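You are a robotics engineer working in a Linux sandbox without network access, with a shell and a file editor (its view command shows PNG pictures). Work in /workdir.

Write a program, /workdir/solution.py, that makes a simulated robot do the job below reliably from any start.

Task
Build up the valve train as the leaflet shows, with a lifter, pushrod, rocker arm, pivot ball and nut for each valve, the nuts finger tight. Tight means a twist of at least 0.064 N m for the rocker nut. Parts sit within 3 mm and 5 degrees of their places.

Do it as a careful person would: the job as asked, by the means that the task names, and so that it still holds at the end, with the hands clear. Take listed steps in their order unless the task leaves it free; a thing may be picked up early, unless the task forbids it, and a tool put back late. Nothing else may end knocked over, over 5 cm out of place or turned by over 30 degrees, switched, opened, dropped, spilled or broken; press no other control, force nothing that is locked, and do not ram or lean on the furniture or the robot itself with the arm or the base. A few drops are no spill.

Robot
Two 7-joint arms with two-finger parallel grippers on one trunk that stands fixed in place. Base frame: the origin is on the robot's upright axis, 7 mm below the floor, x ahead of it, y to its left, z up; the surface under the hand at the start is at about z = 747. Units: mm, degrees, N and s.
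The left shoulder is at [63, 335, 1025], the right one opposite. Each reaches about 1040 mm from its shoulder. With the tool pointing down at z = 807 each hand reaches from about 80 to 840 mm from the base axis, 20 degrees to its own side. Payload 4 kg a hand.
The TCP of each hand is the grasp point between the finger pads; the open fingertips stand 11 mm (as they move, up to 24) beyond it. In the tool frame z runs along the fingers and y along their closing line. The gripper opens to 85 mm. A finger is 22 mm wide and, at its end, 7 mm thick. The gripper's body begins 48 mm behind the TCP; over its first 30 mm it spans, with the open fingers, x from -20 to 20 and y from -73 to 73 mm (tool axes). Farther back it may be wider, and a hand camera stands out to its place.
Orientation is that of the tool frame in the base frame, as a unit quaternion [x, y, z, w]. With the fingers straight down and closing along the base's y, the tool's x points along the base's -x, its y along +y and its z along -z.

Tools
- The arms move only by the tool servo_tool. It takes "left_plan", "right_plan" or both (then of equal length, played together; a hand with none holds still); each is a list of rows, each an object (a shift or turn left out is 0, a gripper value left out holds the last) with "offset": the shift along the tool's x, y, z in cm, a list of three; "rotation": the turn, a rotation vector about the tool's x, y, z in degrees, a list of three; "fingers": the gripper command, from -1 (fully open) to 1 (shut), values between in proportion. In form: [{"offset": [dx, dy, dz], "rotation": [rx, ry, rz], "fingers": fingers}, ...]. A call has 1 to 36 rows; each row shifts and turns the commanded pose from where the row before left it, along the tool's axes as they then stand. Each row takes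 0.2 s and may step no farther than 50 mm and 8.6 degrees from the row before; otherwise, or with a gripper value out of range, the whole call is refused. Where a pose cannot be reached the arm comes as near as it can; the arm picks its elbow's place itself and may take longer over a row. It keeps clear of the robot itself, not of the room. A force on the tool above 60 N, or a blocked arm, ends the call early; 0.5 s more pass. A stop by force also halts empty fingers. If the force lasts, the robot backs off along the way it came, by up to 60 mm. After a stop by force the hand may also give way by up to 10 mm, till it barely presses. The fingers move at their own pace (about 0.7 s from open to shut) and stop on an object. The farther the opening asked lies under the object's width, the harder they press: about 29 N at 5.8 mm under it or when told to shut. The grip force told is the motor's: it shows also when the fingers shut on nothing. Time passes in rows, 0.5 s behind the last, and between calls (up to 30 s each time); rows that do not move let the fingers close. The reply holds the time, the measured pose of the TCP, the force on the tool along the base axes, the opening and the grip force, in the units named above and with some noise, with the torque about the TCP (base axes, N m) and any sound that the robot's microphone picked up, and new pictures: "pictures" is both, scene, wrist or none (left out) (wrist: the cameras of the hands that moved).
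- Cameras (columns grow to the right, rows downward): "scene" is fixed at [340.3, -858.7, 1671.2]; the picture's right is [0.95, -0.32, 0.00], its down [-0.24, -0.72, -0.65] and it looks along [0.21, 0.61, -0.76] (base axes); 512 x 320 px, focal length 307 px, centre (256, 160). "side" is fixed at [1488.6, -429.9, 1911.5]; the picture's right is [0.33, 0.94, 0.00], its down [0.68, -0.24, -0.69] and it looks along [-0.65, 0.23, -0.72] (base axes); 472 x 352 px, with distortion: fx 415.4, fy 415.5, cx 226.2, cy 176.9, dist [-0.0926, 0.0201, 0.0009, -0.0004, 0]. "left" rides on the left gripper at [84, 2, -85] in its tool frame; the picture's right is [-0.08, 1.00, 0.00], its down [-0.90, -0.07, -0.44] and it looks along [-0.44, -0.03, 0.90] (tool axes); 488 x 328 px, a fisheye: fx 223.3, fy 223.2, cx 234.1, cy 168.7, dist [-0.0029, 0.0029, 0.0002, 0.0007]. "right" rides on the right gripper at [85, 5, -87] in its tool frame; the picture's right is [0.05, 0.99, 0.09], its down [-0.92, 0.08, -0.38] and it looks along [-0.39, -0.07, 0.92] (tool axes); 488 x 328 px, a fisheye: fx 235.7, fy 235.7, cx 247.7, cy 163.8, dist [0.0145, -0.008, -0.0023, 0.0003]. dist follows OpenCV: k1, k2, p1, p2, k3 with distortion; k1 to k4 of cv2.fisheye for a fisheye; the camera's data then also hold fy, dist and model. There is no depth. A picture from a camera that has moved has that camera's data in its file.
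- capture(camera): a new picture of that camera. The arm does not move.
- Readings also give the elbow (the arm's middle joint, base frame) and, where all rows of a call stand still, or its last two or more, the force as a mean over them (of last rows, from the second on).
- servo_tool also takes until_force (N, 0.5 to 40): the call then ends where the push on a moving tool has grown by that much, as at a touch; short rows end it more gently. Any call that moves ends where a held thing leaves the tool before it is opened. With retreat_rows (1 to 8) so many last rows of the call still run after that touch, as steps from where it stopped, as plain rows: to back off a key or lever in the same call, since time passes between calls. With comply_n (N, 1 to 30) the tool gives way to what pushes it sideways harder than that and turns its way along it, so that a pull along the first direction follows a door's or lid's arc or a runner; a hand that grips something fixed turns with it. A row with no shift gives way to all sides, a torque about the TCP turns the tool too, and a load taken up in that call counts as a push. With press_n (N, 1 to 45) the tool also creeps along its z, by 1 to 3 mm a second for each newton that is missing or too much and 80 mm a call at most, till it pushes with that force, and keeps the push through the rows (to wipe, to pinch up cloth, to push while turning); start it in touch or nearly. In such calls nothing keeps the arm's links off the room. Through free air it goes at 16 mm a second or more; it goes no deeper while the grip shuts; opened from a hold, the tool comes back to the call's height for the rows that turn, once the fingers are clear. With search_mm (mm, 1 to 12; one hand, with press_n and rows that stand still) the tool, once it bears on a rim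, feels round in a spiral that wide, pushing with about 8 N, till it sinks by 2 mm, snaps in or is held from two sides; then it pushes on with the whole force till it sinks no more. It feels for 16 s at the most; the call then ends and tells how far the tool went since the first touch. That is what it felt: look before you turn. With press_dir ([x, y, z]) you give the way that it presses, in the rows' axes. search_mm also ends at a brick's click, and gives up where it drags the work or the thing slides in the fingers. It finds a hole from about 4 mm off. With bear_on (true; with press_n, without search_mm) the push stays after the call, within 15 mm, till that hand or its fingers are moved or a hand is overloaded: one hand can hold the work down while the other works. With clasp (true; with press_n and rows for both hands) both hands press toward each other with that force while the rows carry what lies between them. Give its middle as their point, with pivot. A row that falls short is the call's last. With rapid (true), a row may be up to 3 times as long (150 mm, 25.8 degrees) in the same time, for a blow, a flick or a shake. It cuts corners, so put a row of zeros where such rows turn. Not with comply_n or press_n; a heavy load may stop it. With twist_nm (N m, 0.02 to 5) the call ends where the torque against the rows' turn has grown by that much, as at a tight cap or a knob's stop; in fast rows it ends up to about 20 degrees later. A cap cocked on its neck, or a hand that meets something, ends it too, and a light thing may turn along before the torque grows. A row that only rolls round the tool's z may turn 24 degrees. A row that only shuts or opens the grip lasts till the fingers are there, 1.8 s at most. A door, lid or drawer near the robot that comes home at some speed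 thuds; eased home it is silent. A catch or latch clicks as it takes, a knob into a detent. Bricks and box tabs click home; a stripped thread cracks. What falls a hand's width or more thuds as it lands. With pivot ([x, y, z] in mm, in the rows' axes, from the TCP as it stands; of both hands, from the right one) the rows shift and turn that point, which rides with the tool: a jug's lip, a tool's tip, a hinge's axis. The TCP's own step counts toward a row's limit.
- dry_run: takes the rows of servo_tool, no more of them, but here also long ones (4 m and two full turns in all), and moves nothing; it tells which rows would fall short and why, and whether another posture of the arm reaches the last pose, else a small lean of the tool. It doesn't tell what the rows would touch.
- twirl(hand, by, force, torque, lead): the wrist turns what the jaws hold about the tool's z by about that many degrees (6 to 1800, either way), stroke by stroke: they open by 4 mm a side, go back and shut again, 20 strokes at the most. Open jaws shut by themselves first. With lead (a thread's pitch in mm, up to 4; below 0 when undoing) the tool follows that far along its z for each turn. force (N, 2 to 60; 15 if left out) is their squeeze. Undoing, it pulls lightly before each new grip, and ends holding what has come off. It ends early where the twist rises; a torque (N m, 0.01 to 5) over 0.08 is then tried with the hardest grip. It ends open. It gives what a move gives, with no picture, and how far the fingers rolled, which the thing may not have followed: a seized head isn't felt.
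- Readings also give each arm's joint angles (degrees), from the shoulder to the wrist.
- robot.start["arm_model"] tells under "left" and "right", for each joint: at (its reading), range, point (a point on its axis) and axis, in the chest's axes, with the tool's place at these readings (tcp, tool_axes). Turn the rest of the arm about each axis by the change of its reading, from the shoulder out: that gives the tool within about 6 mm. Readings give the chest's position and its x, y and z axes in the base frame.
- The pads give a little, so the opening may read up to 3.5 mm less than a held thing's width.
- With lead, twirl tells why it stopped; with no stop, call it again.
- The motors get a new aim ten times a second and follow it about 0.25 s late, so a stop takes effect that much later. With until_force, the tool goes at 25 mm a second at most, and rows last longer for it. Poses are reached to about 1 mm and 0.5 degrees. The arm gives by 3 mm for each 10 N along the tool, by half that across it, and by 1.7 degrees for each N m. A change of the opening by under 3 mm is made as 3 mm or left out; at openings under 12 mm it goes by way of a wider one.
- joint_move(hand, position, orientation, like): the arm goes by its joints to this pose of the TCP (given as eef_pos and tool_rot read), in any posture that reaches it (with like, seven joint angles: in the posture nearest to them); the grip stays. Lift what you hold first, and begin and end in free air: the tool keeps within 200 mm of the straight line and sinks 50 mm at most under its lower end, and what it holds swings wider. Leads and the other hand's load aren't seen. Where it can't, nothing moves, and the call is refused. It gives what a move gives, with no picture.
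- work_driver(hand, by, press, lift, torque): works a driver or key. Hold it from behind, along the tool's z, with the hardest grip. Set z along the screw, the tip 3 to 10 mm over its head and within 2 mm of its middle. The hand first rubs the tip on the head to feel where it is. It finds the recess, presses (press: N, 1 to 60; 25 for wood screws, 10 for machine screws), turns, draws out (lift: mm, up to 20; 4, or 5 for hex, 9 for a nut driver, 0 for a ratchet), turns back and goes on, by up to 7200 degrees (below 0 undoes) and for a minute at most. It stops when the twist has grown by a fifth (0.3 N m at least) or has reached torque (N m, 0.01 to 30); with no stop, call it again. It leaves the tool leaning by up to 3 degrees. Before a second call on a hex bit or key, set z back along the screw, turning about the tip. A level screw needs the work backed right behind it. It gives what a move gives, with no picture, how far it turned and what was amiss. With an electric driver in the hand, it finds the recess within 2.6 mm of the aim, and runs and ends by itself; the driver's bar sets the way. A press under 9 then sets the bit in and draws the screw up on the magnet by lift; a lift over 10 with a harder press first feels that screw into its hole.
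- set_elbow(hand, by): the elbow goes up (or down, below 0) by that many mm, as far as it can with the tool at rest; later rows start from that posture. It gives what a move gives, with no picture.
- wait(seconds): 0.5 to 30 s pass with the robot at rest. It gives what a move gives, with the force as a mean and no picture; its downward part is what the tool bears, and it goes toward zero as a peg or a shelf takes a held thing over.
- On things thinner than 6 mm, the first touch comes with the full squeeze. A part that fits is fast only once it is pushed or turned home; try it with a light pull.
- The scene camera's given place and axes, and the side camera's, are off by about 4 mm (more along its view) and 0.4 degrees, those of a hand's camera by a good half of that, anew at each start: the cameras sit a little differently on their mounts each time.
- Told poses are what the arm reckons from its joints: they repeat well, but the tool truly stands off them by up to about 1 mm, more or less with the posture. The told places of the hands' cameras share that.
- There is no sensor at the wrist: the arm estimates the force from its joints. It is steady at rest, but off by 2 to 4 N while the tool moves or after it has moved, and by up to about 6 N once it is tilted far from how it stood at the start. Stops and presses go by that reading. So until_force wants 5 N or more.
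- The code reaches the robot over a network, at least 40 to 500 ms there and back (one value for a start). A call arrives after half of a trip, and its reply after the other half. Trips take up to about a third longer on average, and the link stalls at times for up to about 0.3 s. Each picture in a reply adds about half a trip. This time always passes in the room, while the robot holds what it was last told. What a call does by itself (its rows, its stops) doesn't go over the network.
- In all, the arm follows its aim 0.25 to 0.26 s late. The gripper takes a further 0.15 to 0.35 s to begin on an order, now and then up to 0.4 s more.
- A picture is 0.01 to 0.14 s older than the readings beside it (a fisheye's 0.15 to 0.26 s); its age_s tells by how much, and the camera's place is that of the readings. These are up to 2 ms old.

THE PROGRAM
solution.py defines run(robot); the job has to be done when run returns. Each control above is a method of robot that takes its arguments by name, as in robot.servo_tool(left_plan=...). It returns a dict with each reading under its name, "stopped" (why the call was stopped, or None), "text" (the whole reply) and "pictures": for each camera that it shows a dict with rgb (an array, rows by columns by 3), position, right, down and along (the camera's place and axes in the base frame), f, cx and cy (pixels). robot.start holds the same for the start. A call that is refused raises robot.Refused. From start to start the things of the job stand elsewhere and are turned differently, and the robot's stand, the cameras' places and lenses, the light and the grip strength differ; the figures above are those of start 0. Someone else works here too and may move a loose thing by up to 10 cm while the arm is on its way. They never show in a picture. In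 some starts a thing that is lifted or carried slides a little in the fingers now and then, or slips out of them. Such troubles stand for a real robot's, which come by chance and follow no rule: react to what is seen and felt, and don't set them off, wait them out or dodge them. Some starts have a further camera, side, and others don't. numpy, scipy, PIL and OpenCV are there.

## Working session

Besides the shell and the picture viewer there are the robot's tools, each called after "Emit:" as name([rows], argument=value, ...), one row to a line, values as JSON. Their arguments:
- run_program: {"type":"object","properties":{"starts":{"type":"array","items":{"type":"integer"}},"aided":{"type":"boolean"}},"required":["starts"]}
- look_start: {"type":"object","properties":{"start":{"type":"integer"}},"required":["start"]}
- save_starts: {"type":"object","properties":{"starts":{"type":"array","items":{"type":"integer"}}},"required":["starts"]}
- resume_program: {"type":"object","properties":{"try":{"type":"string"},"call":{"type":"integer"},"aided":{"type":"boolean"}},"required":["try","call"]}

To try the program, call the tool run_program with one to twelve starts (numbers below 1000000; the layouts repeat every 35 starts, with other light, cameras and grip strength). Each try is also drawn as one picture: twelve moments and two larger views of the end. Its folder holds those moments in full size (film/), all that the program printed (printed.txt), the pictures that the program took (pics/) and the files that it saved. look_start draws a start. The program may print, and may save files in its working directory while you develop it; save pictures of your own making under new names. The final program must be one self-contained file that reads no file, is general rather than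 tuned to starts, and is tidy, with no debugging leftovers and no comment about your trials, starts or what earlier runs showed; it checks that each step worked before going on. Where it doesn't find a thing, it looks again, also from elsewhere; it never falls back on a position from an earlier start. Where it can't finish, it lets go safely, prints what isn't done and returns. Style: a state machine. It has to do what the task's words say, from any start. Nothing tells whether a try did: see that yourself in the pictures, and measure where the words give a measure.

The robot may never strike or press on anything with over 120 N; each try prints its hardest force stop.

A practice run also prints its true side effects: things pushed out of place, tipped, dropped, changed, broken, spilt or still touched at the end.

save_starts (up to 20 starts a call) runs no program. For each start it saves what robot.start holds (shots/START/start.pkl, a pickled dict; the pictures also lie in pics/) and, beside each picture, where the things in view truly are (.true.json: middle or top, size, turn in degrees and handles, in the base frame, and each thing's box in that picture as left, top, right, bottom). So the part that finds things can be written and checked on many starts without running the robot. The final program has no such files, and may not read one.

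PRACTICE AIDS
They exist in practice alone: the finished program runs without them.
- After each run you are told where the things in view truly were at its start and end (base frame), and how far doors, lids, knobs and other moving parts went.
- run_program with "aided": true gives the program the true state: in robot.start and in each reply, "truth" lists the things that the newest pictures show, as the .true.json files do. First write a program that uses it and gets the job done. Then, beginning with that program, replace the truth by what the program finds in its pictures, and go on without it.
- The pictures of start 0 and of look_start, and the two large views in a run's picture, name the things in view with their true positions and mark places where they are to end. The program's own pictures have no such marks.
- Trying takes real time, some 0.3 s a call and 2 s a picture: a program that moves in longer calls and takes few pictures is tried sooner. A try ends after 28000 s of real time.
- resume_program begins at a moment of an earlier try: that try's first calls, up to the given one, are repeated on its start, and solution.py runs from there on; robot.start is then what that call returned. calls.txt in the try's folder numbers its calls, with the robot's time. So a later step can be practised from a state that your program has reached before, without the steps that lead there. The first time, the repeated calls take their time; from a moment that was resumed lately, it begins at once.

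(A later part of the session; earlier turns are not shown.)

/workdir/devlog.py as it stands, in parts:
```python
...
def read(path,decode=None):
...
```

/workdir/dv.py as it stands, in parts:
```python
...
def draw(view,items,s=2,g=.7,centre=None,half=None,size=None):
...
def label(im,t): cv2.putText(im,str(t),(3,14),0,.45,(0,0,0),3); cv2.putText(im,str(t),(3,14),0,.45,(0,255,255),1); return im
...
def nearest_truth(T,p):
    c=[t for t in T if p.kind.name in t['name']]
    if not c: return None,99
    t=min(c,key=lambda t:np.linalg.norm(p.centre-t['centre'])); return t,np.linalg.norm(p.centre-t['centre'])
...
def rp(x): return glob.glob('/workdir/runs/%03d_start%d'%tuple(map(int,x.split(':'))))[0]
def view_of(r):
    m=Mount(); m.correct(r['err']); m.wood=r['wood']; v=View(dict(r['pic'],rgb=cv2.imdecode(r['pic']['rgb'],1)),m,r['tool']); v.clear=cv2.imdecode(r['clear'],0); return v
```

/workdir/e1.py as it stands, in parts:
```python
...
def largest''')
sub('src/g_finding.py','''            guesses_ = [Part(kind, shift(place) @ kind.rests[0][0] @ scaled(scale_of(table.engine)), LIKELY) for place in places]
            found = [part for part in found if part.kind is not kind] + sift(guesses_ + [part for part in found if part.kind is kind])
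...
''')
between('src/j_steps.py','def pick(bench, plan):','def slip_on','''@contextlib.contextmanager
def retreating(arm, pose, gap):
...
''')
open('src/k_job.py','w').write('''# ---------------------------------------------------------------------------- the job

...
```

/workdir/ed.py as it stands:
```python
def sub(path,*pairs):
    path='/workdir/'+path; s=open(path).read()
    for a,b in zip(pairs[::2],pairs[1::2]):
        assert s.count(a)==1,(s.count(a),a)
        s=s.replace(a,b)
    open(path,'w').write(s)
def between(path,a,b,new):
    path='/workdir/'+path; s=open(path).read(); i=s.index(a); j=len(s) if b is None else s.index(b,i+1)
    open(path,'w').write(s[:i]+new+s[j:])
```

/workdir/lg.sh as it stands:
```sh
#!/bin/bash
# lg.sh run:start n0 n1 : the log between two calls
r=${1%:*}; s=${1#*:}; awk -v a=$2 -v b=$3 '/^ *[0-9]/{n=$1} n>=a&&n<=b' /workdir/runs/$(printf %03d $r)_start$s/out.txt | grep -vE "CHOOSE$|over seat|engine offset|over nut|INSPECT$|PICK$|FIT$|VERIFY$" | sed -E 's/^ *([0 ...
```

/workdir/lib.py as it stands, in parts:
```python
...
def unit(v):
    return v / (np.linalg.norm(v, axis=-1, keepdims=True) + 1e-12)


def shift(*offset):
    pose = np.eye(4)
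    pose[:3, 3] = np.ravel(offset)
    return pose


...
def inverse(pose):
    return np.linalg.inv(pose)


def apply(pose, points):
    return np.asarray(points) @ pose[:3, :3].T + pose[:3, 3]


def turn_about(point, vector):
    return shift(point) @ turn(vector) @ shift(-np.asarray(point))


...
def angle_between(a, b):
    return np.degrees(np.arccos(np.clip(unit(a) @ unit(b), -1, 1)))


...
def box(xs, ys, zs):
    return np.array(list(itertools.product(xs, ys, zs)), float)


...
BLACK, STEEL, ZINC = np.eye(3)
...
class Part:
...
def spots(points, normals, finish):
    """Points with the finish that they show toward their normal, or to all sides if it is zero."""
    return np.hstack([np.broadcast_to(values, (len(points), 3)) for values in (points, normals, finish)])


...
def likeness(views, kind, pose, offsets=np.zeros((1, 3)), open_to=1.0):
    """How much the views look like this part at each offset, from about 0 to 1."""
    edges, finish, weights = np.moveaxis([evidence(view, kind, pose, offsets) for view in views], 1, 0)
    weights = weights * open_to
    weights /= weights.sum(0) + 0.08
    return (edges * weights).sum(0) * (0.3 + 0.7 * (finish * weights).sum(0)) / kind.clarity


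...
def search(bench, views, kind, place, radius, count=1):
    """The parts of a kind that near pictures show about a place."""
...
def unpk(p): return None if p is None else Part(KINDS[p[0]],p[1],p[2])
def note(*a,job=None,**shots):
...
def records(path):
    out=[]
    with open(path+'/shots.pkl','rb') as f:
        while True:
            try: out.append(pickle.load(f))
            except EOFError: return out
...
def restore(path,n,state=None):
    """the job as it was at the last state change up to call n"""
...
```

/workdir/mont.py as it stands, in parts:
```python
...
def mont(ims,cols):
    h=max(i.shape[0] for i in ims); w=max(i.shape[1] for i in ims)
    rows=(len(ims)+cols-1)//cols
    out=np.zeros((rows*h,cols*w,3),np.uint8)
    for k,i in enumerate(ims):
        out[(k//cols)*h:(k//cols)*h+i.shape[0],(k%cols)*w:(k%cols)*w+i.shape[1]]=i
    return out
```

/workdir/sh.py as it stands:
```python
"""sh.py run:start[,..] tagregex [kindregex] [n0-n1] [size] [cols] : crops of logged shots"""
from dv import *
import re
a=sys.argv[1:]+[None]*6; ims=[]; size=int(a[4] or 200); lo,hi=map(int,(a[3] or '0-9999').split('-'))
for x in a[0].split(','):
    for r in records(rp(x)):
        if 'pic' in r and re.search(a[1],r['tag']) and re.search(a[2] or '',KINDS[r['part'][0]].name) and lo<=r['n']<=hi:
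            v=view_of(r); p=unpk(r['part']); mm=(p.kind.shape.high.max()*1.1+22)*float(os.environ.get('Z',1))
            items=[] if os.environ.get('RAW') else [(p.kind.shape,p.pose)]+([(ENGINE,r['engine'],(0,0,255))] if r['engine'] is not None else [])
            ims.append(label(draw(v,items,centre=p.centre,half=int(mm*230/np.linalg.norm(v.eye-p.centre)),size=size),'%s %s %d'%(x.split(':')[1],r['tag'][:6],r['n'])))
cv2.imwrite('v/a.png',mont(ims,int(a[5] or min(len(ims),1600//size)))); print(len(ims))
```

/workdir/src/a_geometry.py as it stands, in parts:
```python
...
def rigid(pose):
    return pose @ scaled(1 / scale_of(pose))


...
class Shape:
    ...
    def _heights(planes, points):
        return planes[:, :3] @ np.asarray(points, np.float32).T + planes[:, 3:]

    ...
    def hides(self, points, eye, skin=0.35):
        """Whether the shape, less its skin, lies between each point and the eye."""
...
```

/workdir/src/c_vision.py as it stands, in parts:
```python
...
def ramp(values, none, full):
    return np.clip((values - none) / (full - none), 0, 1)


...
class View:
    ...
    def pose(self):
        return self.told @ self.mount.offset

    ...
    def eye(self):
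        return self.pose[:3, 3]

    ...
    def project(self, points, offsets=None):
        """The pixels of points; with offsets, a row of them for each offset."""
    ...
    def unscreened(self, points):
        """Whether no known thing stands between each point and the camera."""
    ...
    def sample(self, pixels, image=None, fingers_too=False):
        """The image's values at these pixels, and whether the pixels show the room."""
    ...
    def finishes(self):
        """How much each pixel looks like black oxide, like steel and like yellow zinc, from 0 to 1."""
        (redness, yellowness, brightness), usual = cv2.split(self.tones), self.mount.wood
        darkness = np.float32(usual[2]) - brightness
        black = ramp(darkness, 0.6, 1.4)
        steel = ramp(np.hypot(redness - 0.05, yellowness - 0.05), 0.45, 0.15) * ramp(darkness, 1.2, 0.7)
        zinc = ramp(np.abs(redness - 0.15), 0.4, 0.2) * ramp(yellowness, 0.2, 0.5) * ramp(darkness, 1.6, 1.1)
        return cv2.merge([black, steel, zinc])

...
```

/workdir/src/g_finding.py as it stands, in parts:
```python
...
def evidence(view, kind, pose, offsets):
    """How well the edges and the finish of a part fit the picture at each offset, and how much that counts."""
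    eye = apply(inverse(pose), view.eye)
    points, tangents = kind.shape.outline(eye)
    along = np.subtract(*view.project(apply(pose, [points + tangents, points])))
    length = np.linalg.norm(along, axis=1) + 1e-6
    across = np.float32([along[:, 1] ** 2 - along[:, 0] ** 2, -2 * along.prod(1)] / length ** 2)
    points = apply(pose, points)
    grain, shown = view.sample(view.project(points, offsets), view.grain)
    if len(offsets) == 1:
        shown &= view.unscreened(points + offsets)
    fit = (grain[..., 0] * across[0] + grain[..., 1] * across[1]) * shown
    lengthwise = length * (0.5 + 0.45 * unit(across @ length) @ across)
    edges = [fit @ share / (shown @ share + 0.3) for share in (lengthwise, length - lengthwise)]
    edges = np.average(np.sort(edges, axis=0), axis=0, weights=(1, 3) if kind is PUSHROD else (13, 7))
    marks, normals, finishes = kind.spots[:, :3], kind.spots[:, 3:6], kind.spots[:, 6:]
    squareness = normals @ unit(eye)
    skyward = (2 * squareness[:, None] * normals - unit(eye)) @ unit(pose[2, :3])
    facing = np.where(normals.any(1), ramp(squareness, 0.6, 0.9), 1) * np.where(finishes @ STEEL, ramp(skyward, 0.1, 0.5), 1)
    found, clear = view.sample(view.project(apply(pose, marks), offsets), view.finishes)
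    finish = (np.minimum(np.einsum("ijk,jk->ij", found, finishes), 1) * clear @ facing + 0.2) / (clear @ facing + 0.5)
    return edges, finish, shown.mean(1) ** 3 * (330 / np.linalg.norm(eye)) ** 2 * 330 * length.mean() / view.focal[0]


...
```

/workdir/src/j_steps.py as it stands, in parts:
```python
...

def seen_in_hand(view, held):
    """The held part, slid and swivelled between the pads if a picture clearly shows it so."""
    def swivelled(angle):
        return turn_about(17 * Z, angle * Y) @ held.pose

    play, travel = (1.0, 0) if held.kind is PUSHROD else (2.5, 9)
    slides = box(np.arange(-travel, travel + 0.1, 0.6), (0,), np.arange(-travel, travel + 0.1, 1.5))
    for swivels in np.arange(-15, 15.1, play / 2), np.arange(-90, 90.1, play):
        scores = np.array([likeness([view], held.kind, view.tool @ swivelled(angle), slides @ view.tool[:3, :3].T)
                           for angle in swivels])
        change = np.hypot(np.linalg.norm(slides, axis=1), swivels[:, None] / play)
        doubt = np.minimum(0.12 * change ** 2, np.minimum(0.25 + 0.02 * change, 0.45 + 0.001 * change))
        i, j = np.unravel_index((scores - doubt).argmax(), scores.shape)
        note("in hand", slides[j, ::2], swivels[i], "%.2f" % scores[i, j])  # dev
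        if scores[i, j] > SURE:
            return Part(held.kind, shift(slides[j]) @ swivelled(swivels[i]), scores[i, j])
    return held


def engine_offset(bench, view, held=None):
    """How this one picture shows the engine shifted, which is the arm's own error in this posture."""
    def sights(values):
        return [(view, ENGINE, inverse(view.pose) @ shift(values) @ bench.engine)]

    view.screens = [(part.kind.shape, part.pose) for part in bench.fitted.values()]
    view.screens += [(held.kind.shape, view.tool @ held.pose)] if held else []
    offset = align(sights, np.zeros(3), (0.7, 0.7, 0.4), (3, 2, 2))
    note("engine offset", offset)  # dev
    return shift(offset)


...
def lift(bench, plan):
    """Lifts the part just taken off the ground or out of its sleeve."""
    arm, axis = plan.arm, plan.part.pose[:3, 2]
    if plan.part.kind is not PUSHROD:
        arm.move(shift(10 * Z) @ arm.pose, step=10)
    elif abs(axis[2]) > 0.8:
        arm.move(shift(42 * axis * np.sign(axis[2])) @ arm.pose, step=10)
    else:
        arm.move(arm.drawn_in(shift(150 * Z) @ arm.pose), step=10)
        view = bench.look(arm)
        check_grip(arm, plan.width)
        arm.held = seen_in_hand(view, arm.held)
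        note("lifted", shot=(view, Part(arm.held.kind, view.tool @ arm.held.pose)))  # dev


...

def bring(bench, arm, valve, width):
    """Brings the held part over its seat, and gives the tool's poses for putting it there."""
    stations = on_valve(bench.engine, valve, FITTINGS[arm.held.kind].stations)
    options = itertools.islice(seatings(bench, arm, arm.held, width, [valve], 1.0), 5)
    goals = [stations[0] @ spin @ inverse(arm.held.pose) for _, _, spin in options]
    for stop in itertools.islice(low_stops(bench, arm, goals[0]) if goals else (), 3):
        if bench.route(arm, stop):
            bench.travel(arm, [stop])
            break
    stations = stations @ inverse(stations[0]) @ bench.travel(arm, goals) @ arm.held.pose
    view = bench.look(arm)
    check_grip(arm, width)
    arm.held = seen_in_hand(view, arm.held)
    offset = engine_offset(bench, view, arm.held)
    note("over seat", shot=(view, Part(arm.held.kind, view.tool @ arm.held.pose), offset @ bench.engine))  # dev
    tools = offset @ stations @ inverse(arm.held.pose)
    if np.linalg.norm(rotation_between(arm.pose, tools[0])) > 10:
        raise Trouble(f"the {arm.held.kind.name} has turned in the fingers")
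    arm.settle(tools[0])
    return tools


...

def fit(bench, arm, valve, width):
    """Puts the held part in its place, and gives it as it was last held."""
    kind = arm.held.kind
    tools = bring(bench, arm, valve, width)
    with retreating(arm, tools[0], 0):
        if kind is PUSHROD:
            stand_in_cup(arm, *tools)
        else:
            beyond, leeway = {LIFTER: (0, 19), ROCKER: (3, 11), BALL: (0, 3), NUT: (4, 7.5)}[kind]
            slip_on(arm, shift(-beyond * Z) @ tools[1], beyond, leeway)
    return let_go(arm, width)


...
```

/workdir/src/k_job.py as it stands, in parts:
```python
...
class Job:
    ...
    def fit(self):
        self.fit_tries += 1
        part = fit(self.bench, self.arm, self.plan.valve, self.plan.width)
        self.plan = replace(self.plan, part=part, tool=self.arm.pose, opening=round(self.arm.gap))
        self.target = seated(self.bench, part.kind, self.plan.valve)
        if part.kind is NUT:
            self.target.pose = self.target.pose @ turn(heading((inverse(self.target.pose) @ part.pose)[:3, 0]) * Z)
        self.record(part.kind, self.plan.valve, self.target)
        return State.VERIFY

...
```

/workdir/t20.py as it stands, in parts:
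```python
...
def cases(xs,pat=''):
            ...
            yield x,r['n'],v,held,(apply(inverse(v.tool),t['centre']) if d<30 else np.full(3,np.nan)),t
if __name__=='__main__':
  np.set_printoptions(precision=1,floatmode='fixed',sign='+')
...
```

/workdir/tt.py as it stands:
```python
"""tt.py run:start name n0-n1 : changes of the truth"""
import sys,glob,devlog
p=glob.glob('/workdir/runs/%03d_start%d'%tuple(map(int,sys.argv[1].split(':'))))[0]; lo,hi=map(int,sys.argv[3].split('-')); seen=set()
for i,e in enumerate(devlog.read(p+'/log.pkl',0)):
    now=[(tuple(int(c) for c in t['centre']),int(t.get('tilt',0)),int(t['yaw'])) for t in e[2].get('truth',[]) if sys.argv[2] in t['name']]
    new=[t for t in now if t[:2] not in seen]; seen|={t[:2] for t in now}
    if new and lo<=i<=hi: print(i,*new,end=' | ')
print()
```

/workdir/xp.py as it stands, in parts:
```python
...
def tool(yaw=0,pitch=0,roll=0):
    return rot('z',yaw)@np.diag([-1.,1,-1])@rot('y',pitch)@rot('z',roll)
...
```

View /workdir/v/a.png

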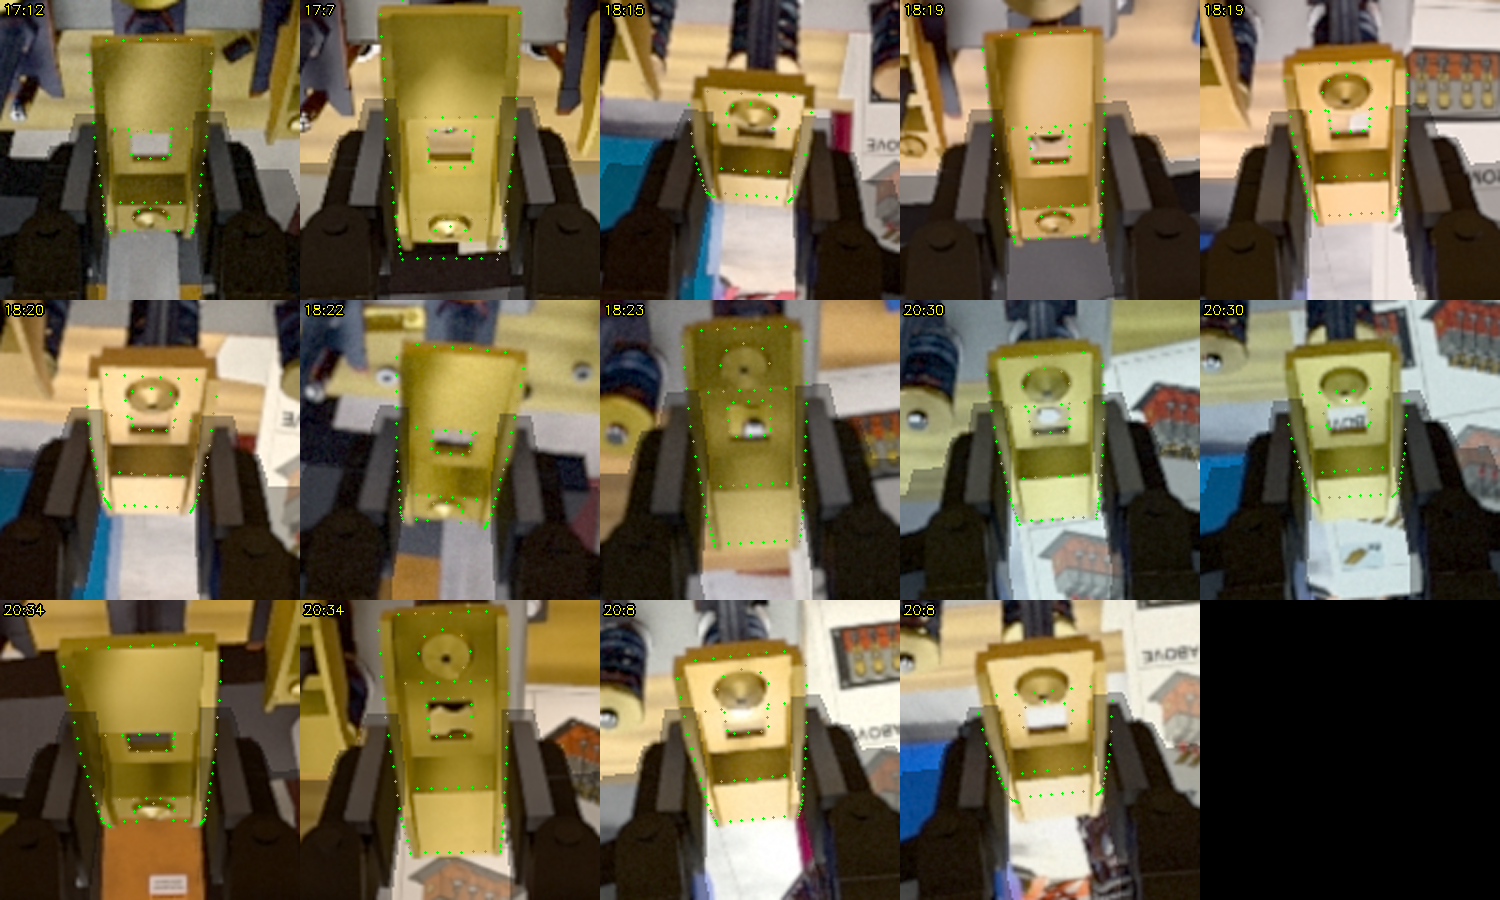

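```bash
cd /workdir && python - <<'EOF'
from ed import *
between('src/j_steps.py','def seen_in_hand','def engine_offset','''def seen_in_hand(view, held, upset):
    """The held part, slid and swivelled between the pads if a picture clearly shows it so.

    A part is likeliest to sag; only one that may have been upset is sought far from how it was taken.
    """
    def swivelled(angle):
        return turn_about(17 * Z, angle * Y) @ held.pose

    play, travel = (1.0, 0) if held.kind is PUSHROD else (2.5, 7.2)
    slides = box(np.arange(-travel, travel + 0.1, 0.6), (0,), np.arange(-travel, travel + 0.1, 0.9))
    swivels = np.arange(-90, 90.1, play) if upset else np.arange(-15, 15.1, play / 2)
    moves = slides @ view.tool[:3, :3].T
    scores = np.array([likeness([view], held.kind, view.tool @ swivelled(angle), moves) for angle in swivels])
    change = np.hypot(np.linalg.norm(moves * np.where(moves * Z < 0, 0.45, 1), axis=1), 0.8 * swivels[:, None] / play)
    doubt = 0.13 * np.minimum(change, change ** 2)
    i, j = np.unravel_index((scores - (0.5 * np.tanh(2 * doubt) if upset else doubt)).argmax(), scores.shape)
    note("in hand", slides[j, ::2], swivels[i], "%.2f" % scores[i, j])  # dev
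    return Part(held.kind, shift(slides[j]) @ swivelled(swivels[i]), scores[i, j]) if scores[i, j] > 0.6 else held


''')
sub('src/j_steps.py','''        arm.held = seen_in_hand(view, arm.held)
        note("lifted"''','''        arm.held = seen_in_hand(view, arm.held, True)
        note("lifted"''','''    arm.held = seen_in_hand(view, arm.held)
    offset''','''    arm.held = seen_in_hand(view, arm.held, upset)
    offset''','def bring(bench, arm, valve, width):','def bring(bench, arm, valve, width, upset):','def fit(bench, arm, valve, width):','def fit(bench, arm, valve, width, upset):','bring(bench, arm, valve, width)\n','bring(bench, arm, valve, width, upset)\n')
sub('src/k_job.py','self.plan.valve, self.plan.width)','self.plan.valve, self.plan.width, upset=self.fit_tries > 1)')
between('t20.py',"if __name__",None,'''def one(x):
    cv2.setNumThreads(1); out=[]
    for x,n,v,held,c,t in cases(x,(sys.argv+[''])[2]):
        if np.isnan(c[0]): continue
        tl=lambda p:angle_between((v.tool@p.pose)[:3,2],Z); h=inverse(v.tool)[:3,:3]@unit(np.cross(v.tool[:3,1],Z)); E=[seen_in_hand(v,held,u) for u in (0,1)]
        out.append((held.kind.name[:3],x,n,[(c-p.centre)@h for p in (held,*E)],[t.get('tilt',0)]+[round(tl(p)) for p in (held,*E)],[round(p.score,2) for p in E]))
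    return out
if __name__=='__main__':
  from multiprocessing import Pool
  np.set_printoptions(precision=1,floatmode='fixed',sign='+',legacy='1.25')
  R=sorted(sum(Pool(2).map(one,sys.argv[1].split(',')),[]))
  for k in sorted({r[0] for r in R}):
    e=np.array([r[3] for r in R if r[0]==k]); print(k,len(e),'rms',np.sqrt((e**2).mean(0)).round(2).tolist(),'max',np.abs(e).max(0))
  for r in R:
    if np.abs(r[3]).max()>float(sys.argv[3]): print(*r[:3],np.array(r[3]),*r[4:])
''')
EOF
time python t20.py $(cat R.txt) "" 2.2
```

```text
lif 84 rms [0.66, 0.74, 0.76] max [+2.1 +2.2 +2.0]
piv 51 rms [0.76, 0.65, 0.64] max [+2.9 +1.7 +1.7]
pus 79 rms [2.11, 2.1, 2.06] max [+7.3 +7.3 +7.3]
roc 61 rms [0.96, 0.88, 0.88] max [+3.1 +3.1 +3.1]
lif 18:19 102 [-1.7 -2.2 -1.9] [0, 0, 1, 0] [0.8, 0.78]
piv 20:30 679 [-2.9 -1.7 -1.7] [0, 0, 1, 0] [0.84, 0.83]
pus 16:12 272 [+3.3 +3.3 +3.3] [5, 4, 4, 4] [0.0, 0.0]
pus 16:4 339 [-7.3 -7.3 -7.3] [4, 4, 4, 4] [0.0, 0.0]
pus 17:25 184 [+1.6 +2.5 +2.5] [4, 4, 5, 5] [0.61, 0.61]
pus 17:25 219 [+0.5 +0.5 +2.5] [4, 4, 4, 6] [0.0, 0.75]
pus 17:25 256 [+4.7 +4.7 +4.7] [4, 4, 4, 4] [0.0, 0.0]
pus 17:25 286 [-3.4 -3.4 -3.4] [4, 4, 4, 4] [0.0, 0.0]
pus 17:4 185 [-3.6 -3.6 -3.6] [5, 4, 4, 4] [0.0, 0.0]
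pus 17:4 214 [-2.6 -2.6 -2.6] [4, 4, 4, 4] [0.0, 0.0]
pus 17:4 251 [-2.8 -2.8 -2.8] [5, 4, 4, 4] [0.0, 0.0]
pus 17:4 280 [-3.5 -2.9 -2.4] [5, 4, 5, 5] [0.63, 0.69]
pus 17:7 188 [+3.4 +1.8 +2.3] [4, 4, 3, 3] [0.85, 0.77]
pus 18:18 248 [-3.4 -3.4 -3.4] [4, 4, 4, 4] [0.0, 0.0]
pus 18:19 179 [-5.9 -5.9 -5.9] [4, 4, 4, 4] [0.0, 0.0]
pus 18:20 180 [+5.1 +5.1 +4.1] [4, 4, 4, 3] [0.0, 0.61]
pus 18:20 212 [+2.5 +2.5 +2.5] [4, 4, 4, 4] [0.0, 0.0]
pus 18:22 180 [+4.0 +4.0 +4.0] [4, 4, 4, 4] [0.0, 0.0]
pus 18:23 181 [+2.5 +2.5 +2.5] [3, 4, 4, 4] [0.71, 0.71]
pus 20:1 214 [-3.3 -3.3 -3.3] [3, 4, 4, 4] [0.0, 0.0]
pus 20:13 264 [+1.7 +2.2 +0.6] [3, 4, 4, 3] [0.72, 0.76]
pus 20:30 283 [-2.6 -0.1 -0.6] [4, 4, 7, 6] [0.67, 0.6]
pus 20:30 312 [-4.3 -4.3 -4.3] [4, 4, 4, 4] [0.0, 0.0]
roc 18:20 331 [+2.2 +2.3 +2.3] [5, 0, 4, 2] [0.69, 0.62]
roc 20:34 430 [-3.1 -2.8 -2.4] [1, 0, 1, 2] [1.11, 1.19]
roc 20:8 306 [+3.1 +3.1 +3.1] [12, 0, 0, 0] [1.15, 1.15]
real	0m31.293s
user	0m56.425s
sys	0m1.050s
```

```bash
cd /workdir && for r in 018 020; do grep -h " foot " runs/${r}_*/out.txt | wc -l; done; grep -h " foot " runs/020_*/out.txt | cut -c20-60 | tr '\n' ' ' | sed 's/  */ /g'; cat > t33.py <<'EOF'
from t20 import *
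ims=[]
for x,n,v,held,c,t in cases('20:1,20:30,20:8,18:19','push'):
    a=c-held.centre; sw=np.degrees(a[0]/60); p=Part(PUSHROD,v.tool@turn_about(17*Z,sw*Y)@held.pose)
    sc=[likeness([v],PUSHROD,v.tool@turn_about(17*Z,s*Y)@held.pose)[0] for s in np.arange(-15,15.1,.5)]
    im=draw(v,[(PUSHROD.shape.high[None]*[[0,0,1],[0,0,-1]],p.pose)],centre=p.centre,half=75,size=400)[:,110:290].copy()
    ims.append(label(im,'%.1f: %.1f %.2f'%(sw,np.argmax(sc)/2-15,max(sc))))
cv2.imwrite('v/a.png',mont(ims,8))
EOF
python t33.py
```

```text
31
24
foot True [-0.6 0. -1. ] [1.5 1.1 0.6] foot True [-0.1 -0.5 -1. ] [ 2.1 -0.1 1. foot True [ 0.3 -1.3 -0.8] [ 1.9 -0.3 1. foot True [ 0.9 0.2 -0.8] [2. 0.8 2.4] foot True [ 0.8 0.4 -1.2] [ 2.8 0. -0. foot True [ 2. -1. -1.2] [ 1.4 -0.3 -1. foot True [ 1.2 -0.8 -1.9] [ 2.1 -0.4 -0. foot True [ 0.5 -0.4 -1.5] [ 1.7 0.2 -0. foot True [-0.1 -0.2 -1. ] [0.7 1.8 0.6] foot True [ 0.7 -0.1 -1. ] [-0.4 1.7 0. foot True [ 0.5 -0.7 -1.3] [-0.1 0.8 0. foot True [-0.1 -0.3 -0.6] [-0.2 0.8 2. foot True [ 0.4 0.3 -1.2] [-0.1 -1.1 4. foot True [-0.1 -0.1 -0.6] [-2.1 -0.8 2. foot True [ 0. -0.1 -0. ] [0.1 1.8 1.5] foot True [ 1.5 0.5 -1.2] [ 2.2 3.5 -1. foot True [-0.7 -0.4 -0.7] [-0.1 0.1 0. foot True [-0. -0. -1.2] [-1.1 -1. 1. foot True [-0.1 -0.2 -1.2] [-0.6 -0.8 0. foot True [-0.3 -0.2 -0.1] [-0.3 -0.4 0. foot True [ 0.6 -0.5 -0.7] [-0.1 1.1 -0. foot True [ 1.8 -0.4 -1.3] [0.3 0.9 0.1] foot True [ 0.4 0.4 -1.3] [1.4 0.7 1.9] foot True [ 0.6 0. -0.9] [ 0.1 -0.3 0. 
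```

View /workdir/v/a.png

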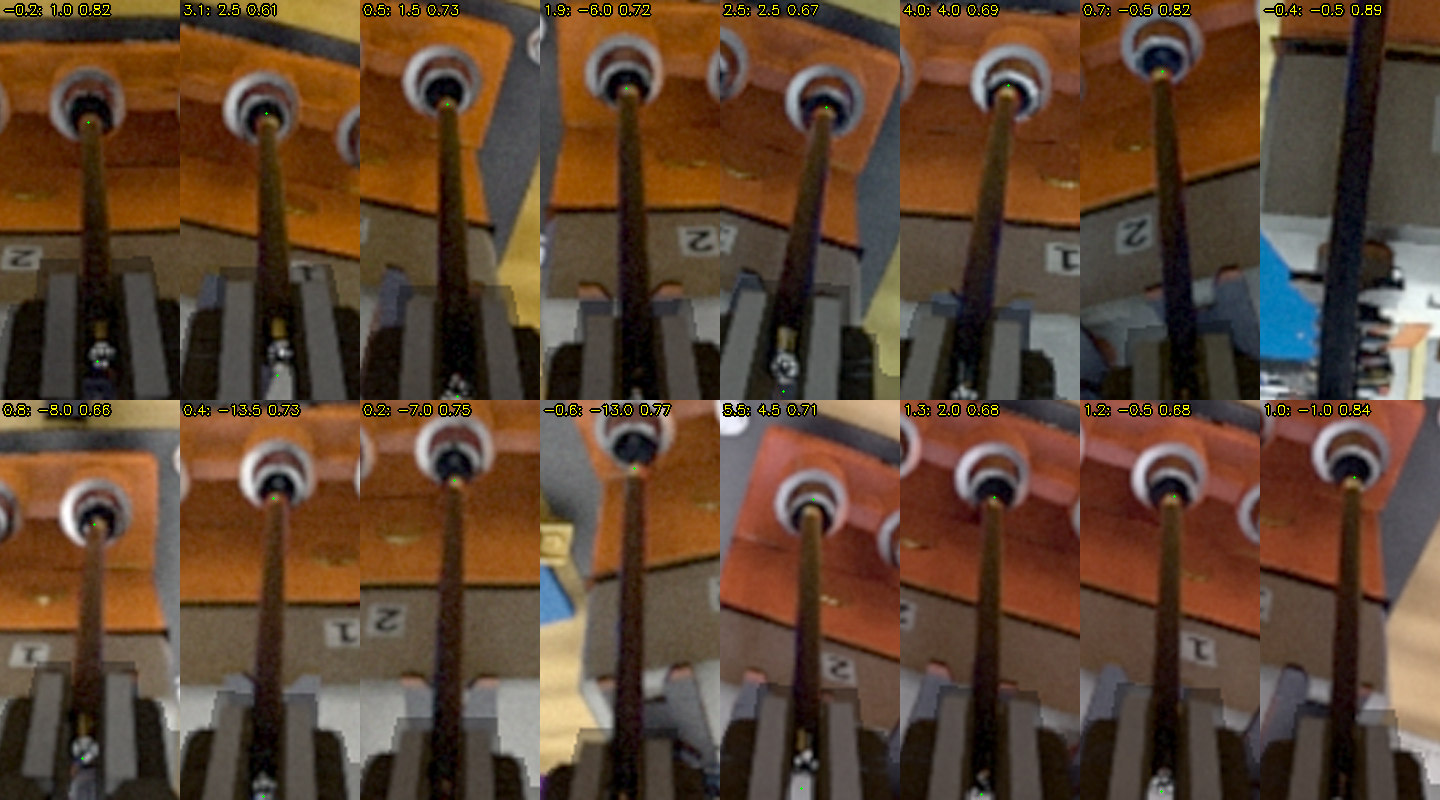

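```bash
cd /workdir && cat > t34.py <<'EOF'
"""close-view search of all logged inspections: true and ghost scores"""
from dv import *
import re
from multiprocessing import Pool
def one(x):
    cv2.setNumThreads(1); R=records(rp(x)); L=devlog.read(rp(x)+'/log.pkl',0); out=[]; S=[r for r in R if r['tag']=='inspect']; done=[]
    if not S: return out
    job=restore(rp(x),S[0]['n'])[0]; b=job.bench
    for r1,r2 in zip(S[::2],S[1::2]):
        g=unpk(r1['part'])
        if not re.search(sys.argv[2],g.kind.name) or sum(np.linalg.norm(g.centre-c)<12 for c in done)>=int(os.environ.get('M',2)): continue
        done.append(g.centre); V=[view_of(r1),view_of(r2)]
        for v in V: v.screens=b.table.screens
        f=search(b,V,g.kind,g.centre,20); T=[t for e in L[r1['n']-4:r1['n']+1] for t in e[2].get('truth',[])]
        t,d=nearest_truth(T,f[0] if f else g)
        out.append((x,r1['n'],f[0].score if f else 0,d,t and f and f[0].centre-t['centre'],apply(inverse(b.engine),g.centre),t and t.get('tilt',0),f and angle_between(f[0].pose[:3,2],Z),
           np.hstack([draw(v,[(g.kind.shape,(f or [g])[0].pose)][:k],centre=g.centre,half=30,size=100) for k,v in enumerate(V)])))
    return out
R=sum(Pool(2).map(one,sys.argv[1].split(',')),[]); np.set_printoptions(precision=1,legacy='1.25'); ims=[]
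print('true',np.sort([r[2] for r in R if r[3]<12]).round(2).tolist()[:14],'err',np.sort([r[3] for r in R if r[3]<12])[-8:]); print('other',np.sort([r[2] for r in R if r[3]>=12]).round(2).tolist()[::-1][:40])
for r in R:
    if (r[3]<12 and (r[2]<.7 or r[3]>2.5)) or (r[3]>=12 and .55<r[2]<.9):
        ims.append(label(r[-1],'%s %d %.2f d%.0f'%r[:4]))
        if r[3]<12: print(*r[:2],'%.2f'%r[2],*r[4:7],r[7] and round(r[7]))
if ims: cv2.imwrite('v/a.png',mont(ims,7))
EOF
X=20:1,20:34,20:13,20:30,20:6,20:8,18:18,18:19,18:15; python t34.py $X ball; python - <<'EOF'
from ed import *
sub('src/c_vision.py','np.hypot(redness - 0.05, yellowness - 0.05)','np.hypot(np.minimum(redness - 0.05, 0.3 * redness), yellowness - 0.05)')
EOF
python t34.py $X ball
```

```text
true [0.58, 0.61, 0.64, 0.66, 0.68, 0.78, 0.78, 0.79, 0.9, 0.9, 0.91, 0.94, 0.94, 0.96] err [1.8 1.9 1.9 3.9 4.4 5.6 5.7 7.1]
other [0.49, 0.45, 0.45, 0.42, 0.4, 0.37, 0.37, 0.37, 0.37, 0.37, 0.37, 0.37, 0.37, 0.37, 0.37, 0.37, 0.36, 0.36, 0.36, 0.36, 0.36, 0.36, 0.36, 0.36, 0.36, 0.36, 0.31, 0.29, 0.21, 0.15, 0.1, 0.09, 0.08, 0.0, 0.0, 0.0, 0.0, 0.0, 0.0, 0.0]
20:1 484 0.61 [-2.7  1.   3.3] [81.5 25.8 17.1] 0 55
20:1 494 0.64 [-2.  -0.2  3.3] [82.4 24.5 17.1] 0 55
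20:34 521 0.78 [-3.5  1.5  4.2] [73.4 39.5 17.1] 0 58
20:34 526 0.78 [-3.3  2.2  4.2] [73.6 40.1 17.1] 0 57
20:13 552 0.68 [0.2 0.9 0.6] [  83.2 -376.9    9.2] 57 60
20:8 553 0.58 [-2.8  1.2  6.4] [ 82.7 -66.4  21. ] 0 55
20:8 616 0.66 [-0.6 -0.2 -1.1] [ 84.9 -67.7  13.6] 0 0
true [0.58, 0.63, 0.64, 0.68, 0.78, 0.79, 0.79, 0.8, 0.9, 0.9, 0.91, 0.94, 0.96, 1.02] err [1.8 1.9 1.9 3.9 4.4 5.6 5.7 7.1]
other [0.49, 0.45, 0.45, 0.42, 0.4, 0.37, 0.37, 0.37, 0.37, 0.37, 0.37, 0.37, 0.37, 0.37, 0.37, 0.37, 0.36, 0.36, 0.36, 0.36, 0.36, 0.36, 0.36, 0.36, 0.36, 0.36, 0.36, 0.33, 0.21, 0.15, 0.1, 0.09, 0.08, 0.0, 0.0, 0.0, 0.0, 0.0, 0.0, 0.0]
20:1 484 0.63 [-2.8  1.   3.3] [81.5 25.8 17.1] 0 54
20:1 494 0.64 [-2.  -0.2  3.3] [82.4 24.5 17.1] 0 55
20:34 521 0.79 [-3.2  1.8  4.2] [73.4 39.5 17.1] 0 58
20:34 526 0.78 [-3.3  2.2  4.2] [73.6 40.1 17.1] 0 57
20:13 552 0.68 [0.2 0.9 0.6] [  83.2 -376.9    9.2] 57 60
20:8 553 0.58 [-2.8  1.2  6.4] [ 82.7 -66.4  21. ] 0 55
```

View /workdir/v/a.png

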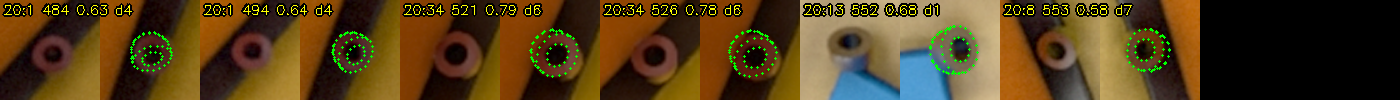

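```bash
cd /workdir && sed -n '/    def hides/,/^    def [a-gi-z]/p' src/a_geometry.py; sed -n '/    def unscreened/,/^    [@d]/p' src/c_vision.py
```

```text
    def hides(self, points, eye, skin=0.35):
        """Whether the shape, less its skin, lies between each point and the eye."""
        planes, firsts = self.faces
        start = self._heights(planes, points) + skin
        rate = self._heights(planes, [eye]) + skin - start
        rate[np.abs(rate) < 1e-6] = 1e-6
        crossing = -start / rate
        enter = np.maximum.reduceat(np.where(rate < 0, crossing, 0), firsts)
        leave = np.minimum.reduceat(np.where(rate > 0, crossing, 1), firsts)
        return (enter < leave).any(0)

    def outline(self, eye):
    def unscreened(self, points):
        """Whether no known thing stands between each point and the camera."""
        free, eye = np.ones(len(points), bool), self.eye
        for shape, pose in self.screens if len(points) else ():
            ends = apply(inverse(pose), np.vstack([points, eye]))
            if (ends.min(0) < shape.high).all() and (ends.max(0) > shape.low).all():
                free &= ~shape.hides(ends[:-1], ends[-1])
        return free

    def sample(self, pixels, image=None, fingers_too=False):
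```

```bash
cd /workdir && python - <<'EOF'
from ed import *
sub('src/a_geometry.py','''lies between each point and the eye."""''','''lies between each point and the eye, or each point's own eye."""''','self._heights(planes, [eye])','self._heights(planes, np.atleast_2d(eye))')
between('src/c_vision.py','    def unscreened','    def sample','''    def unscreened(self, points, ends=None):
        """Whether no known thing stands between each point and the camera, or else each point's own far end."""
        free, both = np.ones(len(points), bool), np.vstack([points, self.eye if ends is None else ends])
        for shape, pose in self.screens if len(points) else ():
            local = apply(inverse(pose), both)
            if (local.min(0) < shape.high).all() and (local.max(0) > shape.low).all():
                free &= ~shape.hides(local[:len(points)], local[len(points):])
        return free

''')
sub('src/g_finding.py','''    marks, normals, finishes = kind.spots[:, :3], kind.spots[:, 3:6], kind.spots[:, 6:]
    squareness = normals @ unit(eye)
    skyward = (2 * squareness[:, None] * normals - unit(eye)) @ unit(pose[2, :3])
    facing = np.where(normals.any(1), ramp(squareness, 0.6, 0.9), 1) * np.where(finishes @ STEEL, ramp(skyward, 0.1, 0.5), 1)
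    found, clear = view.sample(view.project(apply(pose, marks), offsets), view.finishes)
''','''    marks, normals, finishes = apply(pose, kind.spots[:, :3]), kind.spots[:, 3:6], kind.spots[:, 6:]
    squareness = normals @ unit(eye)
    mirrored = (2 * squareness[:, None] * normals - unit(eye)) @ rigid(pose)[:3, :3].T
    facing = np.where(normals.any(1), ramp(squareness, 0.6, 0.9), 1)
    shiny = (finishes @ STEEL > 0) & (facing > 0)
    facing[shiny] *= ramp(mirrored[shiny, 2], 0.1, 0.5)
    if np.ptp(offsets, axis=0).max() < 15:
        facing[shiny] *= view.unscreened(*(marks[shiny] + offsets.mean(0) + far * mirrored[shiny] for far in (2, 300)))
    found, clear = view.sample(view.project(marks, offsets), view.finishes)
''','''    """How well the edges and the finish of a part fit the picture at each offset, and how much that counts."""''','''    """How well the edges and the finish of a part fit the picture at each offset, and how much that counts.

    Bright steel only looks its own colour where it mirrors the ceiling.
    """''')
EOF
X=20:1,20:34,20:13,20:30,20:6,20:8,18:18,18:19,18:15; python t34.py $X ball;  python t34.py $X "lif|nut|rock|push"
```

```text
true [0.68, 0.76, 0.82, 0.85, 0.87, 0.87, 0.87, 0.9, 0.9, 0.91, 0.94, 0.94, 0.96, 0.98] err [1.3 1.3 1.4 1.6 1.7 1.8 1.9 1.9]
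other [0.49, 0.45, 0.45, 0.42, 0.4, 0.39, 0.37, 0.37, 0.37, 0.37, 0.37, 0.37, 0.37, 0.37, 0.37, 0.37, 0.37, 0.36, 0.36, 0.36, 0.36, 0.36, 0.36, 0.36, 0.36, 0.36, 0.36, 0.33, 0.28, 0.21, 0.12, 0.09, 0.08, 0.0, 0.0, 0.0, 0.0, 0.0, 0.0, 0.0]
20:13 552 0.68 [0.2 0.9 0.6] [  83.2 -376.9    9.2] 57 60
true [0.58, 0.84, 0.87, 0.88, 0.96, 0.97, 0.97, 1.02, 1.03, 1.04, 1.07, 1.07, 1.08, 1.08] err [1.2 1.3 1.3 1.3 1.3 1.4 2.1 2.8]
other [1.52, 1.49, 1.47, 1.47, 1.46, 1.36, 1.36, 1.35, 1.34, 1.31, 1.28, 1.26, 1.24, 1.22, 1.21, 1.21, 1.19, 1.15, 1.14, 1.1, 1.07, 1.06, 1.0, 0.93, 0.91, 0.88, 0.85, 0.78, 0.51, 0.49]
20:30 447 0.58 [-0.1 -0.6  1.1] [-112.4  123.8   11.1] 95 84
18:15 310 1.15 [1.4 2.3 0.8] [-198.3 -308.1   10.2] 0 4
```

View /workdir/v/a.png

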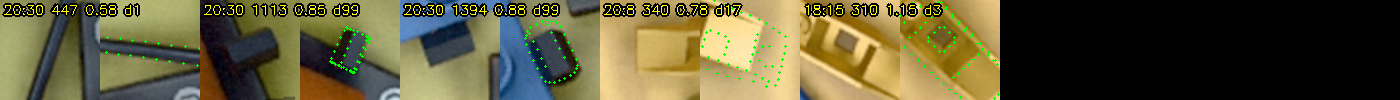

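```bash
cd /workdir && ./lg.sh 20:30 325 500 130 | grep -v "seated [-0]*\.[0-3]\|blot"; python tt.py 20:30 pushrod 330-500 | cut -c1-900; grep -n "push\b\|pushed\|PUSH" runs/020_start30/out.txt | cut -c1-110;  ./lg.sh 20:30 1365 1426 130
```

```text
329 hover [-0.1 0.2 -0. ] 0.82
331 touch 116.1 0.0 False
333 gap 8.0 of 7.8 [-0.2 0.8 0.5]
FIT: the left hand fell short: stopped (left hand): the held thing left the tool; the commanded pose is now the measured one
336 RECOVER
339 SURVEY
394 found [('nut', 0.69), ('nut', 0.59), ('pus', 0.54), ('nut', 0.42), ('pus', 0.4), ('piv', 0.38), ('piv', 0.37), ('piv', 0.37), 
394 RECOUNT
412 seated 0.70 [-0.1 0.1 -0.2] [-0.1 -0.2 0.2]
413 seated 0.61 [ 0.1 -0.3 -0.4] [ 0.4 -0.4 -0.5]
418 inspect pushrod [544.4 114.5 828.2] 0.95 [(([ 0.1, -0.1, -0. ]), 0.87)]
418 plan r c7 p-20 r-0 w8 o16 v1
423 hover [ 1.3 0. -0. ] 0.81
425 touch 116.0 0.0 False
427 gap 8.0 of 7.8 [ 0.5 0.2 -0.8]
433 in hand [0. 0.] 0.0 0.79
436 foot True [ 0.5 -0.7 -1.3] [-0.1 0.8 0.2]
440 seated 0.68 [ 0. 0.4 -0.1] [-0.3 0. 0.4]
447 inspect pushrod [482.3 26.6 758.3] 0.73 [(([-0.4, -0.1, 1.9]), 0.58), (([-7.1, -3.4, 70.7]), 0.43)]
447 wide [(([481.9, 26.4, 760.1]), 0.58), (([357.7, -5.8, 806.4]), 0.45), (([493.1, -22.2, 805.5]), 0.45), (([506.5, -41.6, 776.6]
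447 SURVEY
498 found [('nut', 0.63), ('pus', 0.55), ('nut', 0.44), ('pus', 0.42), ('piv', 0.38), ('piv', 0.37), ('piv', 0.37), ('piv', 0.37),
334 ((529, 161, 870), 2, -71) | 335 ((516, 156, 908), 2, -71) | 336 ((483, 27, 759), 95, 5) | 337 ((482, 27, 759), 95, 3) | 428 ((545, 115, 870), 2, -71) | 429 ((532, 113, 908), 2, -71) | 430 ((458, -8, 931), 3, -82) | 431 ((537, -116, 947), 4, -93) | 432 ((549, -118, 911), 4, -93) | 433 ((548, -118, 910), 4, -93) | 434 ((550, -118, 909), 4, -93) | 436 ((550, -119, 889), 4, -92) | 437 ((560, -117, 888), 13, -92) | 438 ((563, -117, 886), 16, -88) | 
449:1095 2744 200      plan r c123 p-28 r-11 w0 o0 vNone push [23. 27.  0.]
450:1095 2744 200  PUSH
453:1105 2784 200      pushed [23.3 27.2  0.5]
457:1113 2804 230      plan r c92 p-35 r35 w0 o0 vNone push [  3. -35.   0.]
458:1113 2804 230  PUSH
461:1125 2859 230      pushed [  3.4 -34.9  -1.7]
492:1180 3182 340      plan r c34 p-28 r-2 w0 o0 vNone push [70.  6.  0.]
493:1180 3182 340  PUSH
496:1190 3235 340      pushed [69.5  6.2  1. ]
1366 seated 0.09 [-0.1 -0.2 -0. ] [ 0. -0. 30.]
1372 inspect nut [468.2 62.1 767. ] 0.60 [(([0.1, 0.1, 0. ]), 0.91)]
1372 plan r c37 p+15 r0 w18 o15 v2
1375 hover [-0.3 -0.2 -0. ] 1.23
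1379 touch -0.4 -0.2 False
1381 gap 0.0 of 18.4 [ 0.9 -1. 8.6]
PICK: the fingers stand 0 mm apart on a part 18 mm wide
1383 RECOVER
1394 inspect nut [468.3 62.2 767. ] 0.91 [(([4.1, 2. , 0. ]), 0.88)]
1394 plan r c62 p-30 r-0 w18 o15 v2
1402 hover [-5.2 -2.1 -0. ] 0.34
1404 touch 5.0 0.0 False
1406 gap 0.0 of 18.4 [-2.4 0.7 0.9]
PICK: the fingers stand 0 mm apart on a part 18 mm wide
1408 RECOVER
1413 inspect nut [472.4 64.2 767. ] 0.88 [(([ 3.9, -10.1, -9.8]), 1.19)]
1413 plan r c45 p+20 r0 w24 o16 vNone
1417 hover [-0.5 0.4 -0. ] 1.29
1421 touch 1.6 0.0 False
1423 gap 23.5 of 24.0 [1. 0.5 1.8]
1424 SET_DOWN
SET_DOWN: the right hand fell short: stopped (right hand): the held thing left the tool; the commanded pose is now the measured on
1426 RECOVER
```

```bash
cd /workdir && ./lg.sh 20:30 515 562 130 | grep -v "seated [-0]*\.[0-3]\|blot"; python tt.py 20:30 pushrod 500-570 | cut -c1-700; python sh.py 20:30 "inspect|hover|lifted|over seat" push 445-560 190 8; cp v/a.png v/b.png; Z=1.3 python sh.py 20:30 "inspect|hover" nut 1090-1420 127 12;  python -c "
import cv2,numpy as np
a=[cv2.imread('v/%s.png'%n) for n in 'ba']; w=max(i.shape[1] for i in a)
cv2.imwrite('v/a.png',np.vstack([np.pad(i,((0,0),(0,w-i.shape[1]),(0,0))) for i in a]))"
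```

```text
516 gap 8.0 of 7.8 [ 0.7 -0.4 3.1]
518 in hand [0. 0.] -0.5 0.72
518 lifted
523 in hand [0. 0.] -0.5 0.89
525 foot True [-0.1 -0.3 -0.6] [-0.2 0.8 2.1]
529 seated 1.02 [ 0. 0.2 -0.5] [ 0.3 -0. -0.3]
538 inspect rocker arm [ 508.9 -555.3 758.2] 0.86 [(([0.8, 1.1, 0. ]), 1.31)]
538 plan r c0 p-0 r0 w26 o16 v0
542 hover [-0.8 0.4 0. ] 1.20
544 touch 3.1 0.0 False
547 gap 25.5 of 25.8 [ 0. -1.1 0.1]
555 in hand [-0. 0.] 0.0 1.31
557 lowered [-0.3 -0.1 2.1] [ 0.5 0.7 -0.4]
560 seated 1.33 [-0.1 -0. -0.2] [-0. -0.2 -0.1]
517 ((483, 26, 909), 95, 4) | 518 ((483, 26, 908), 95, 4) | 519 ((483, 27, 968), 95, 3) | 520 ((487, -108, 962), 81, 76) | 521 ((519, -173, 928), 4, 20) | 522 ((554, -170, 908), 4, 20) | 523 ((554, -170, 909), 4, 20) | 524 ((553, -170, 910), 4, 20) | 525 ((554, -170, 889), 4, 19) | 526 ((565, -169, 888), 14, 19) | 527 ((567, -169, 886), 16, 17) | 
7
24
```

View /workdir/v/a.png

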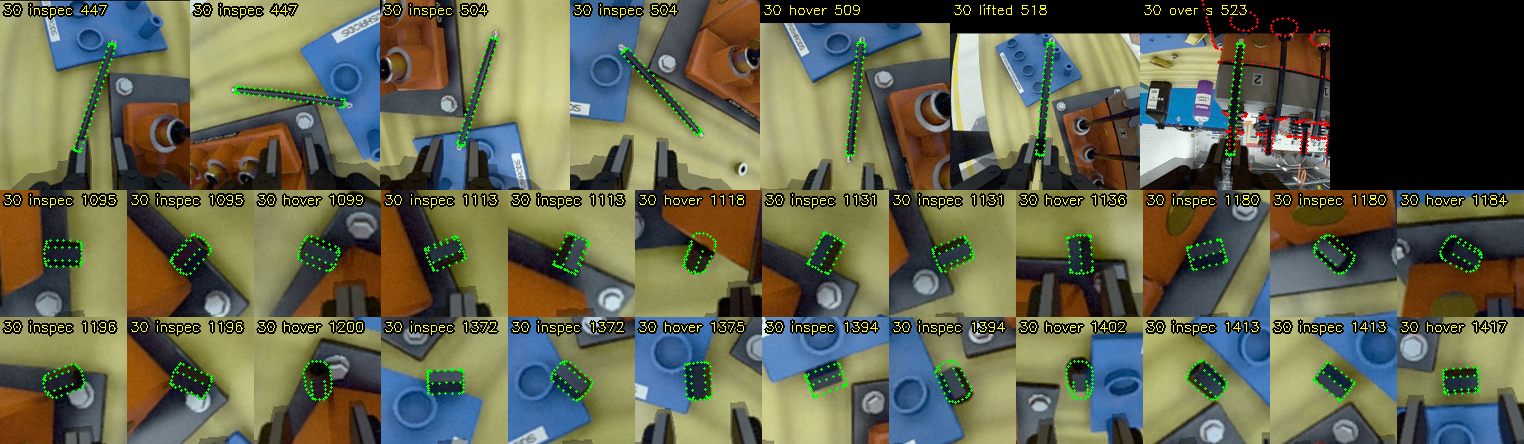

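```bash
cd /workdir && ./lg.sh 20:30 1424 2000 110 | grep -v "seated [-0]*\.[0-3]\|blot\|twirl\|wide" | head -50; ls runs/020_start30/film | tr '\n' ' '
```

```text
1424 SET_DOWN
SET_DOWN: the right hand fell short: stopped (right hand): the held thing left the tool; the commanded pose is
1426 RECOVER
1429 SURVEY
1494 found [] 1
1494 RECOUNT
1529 inspect nut [454. -25. 757.2] 1.19 [(([ 0.5, 0.5, -0. ]), 1.46)]
1529 plan l c30 p-20 r-0 w18 o15 v1
1533 hover [ 0.2 -0. -0. ] 1.52
1537 touch -0.3 -0.2 False
1539 gap 18.5 of 18.4 [-0.9 1.9 6.1]
1545 in hand [-0. 0.] 0.0 0.69
1545 in hand [-0. 0.] 0.0 0.69
1547 lowered [-0.1 -0.4 9.5] [-2.5 0.4 3. ]
1548 searched [-0.9 0.9 2.3] [ 4.6 -4.3 9.1] 
1551 seated 1.15 [-0.2 0.3 -0.3] [-0.1 -0.1 -0.3]
1551 TIGHTEN
1551 lean 0 right
1570 nut top True -0.9
1571 SURVEY
1623 found [] 0
1623 SURVEY
1692 found [] 0
1692 SURVEY
1762 found [] 0
1762 SURVEY
1831 found [] 0
1831 SURVEY
1901 found [] 0
1901 SURVEY
1970 found [] 0
1970 FINISH
Not done: 2 x nut not put on
00_0s.png 01_93s.png 02_253s.png 03_498s.png 04_954s.png 05_1332s.png 06_1640s.png 07_2259s.png 08_3164s.png 09_3896s.png 10_4552s.png 11_5115s.png 
```

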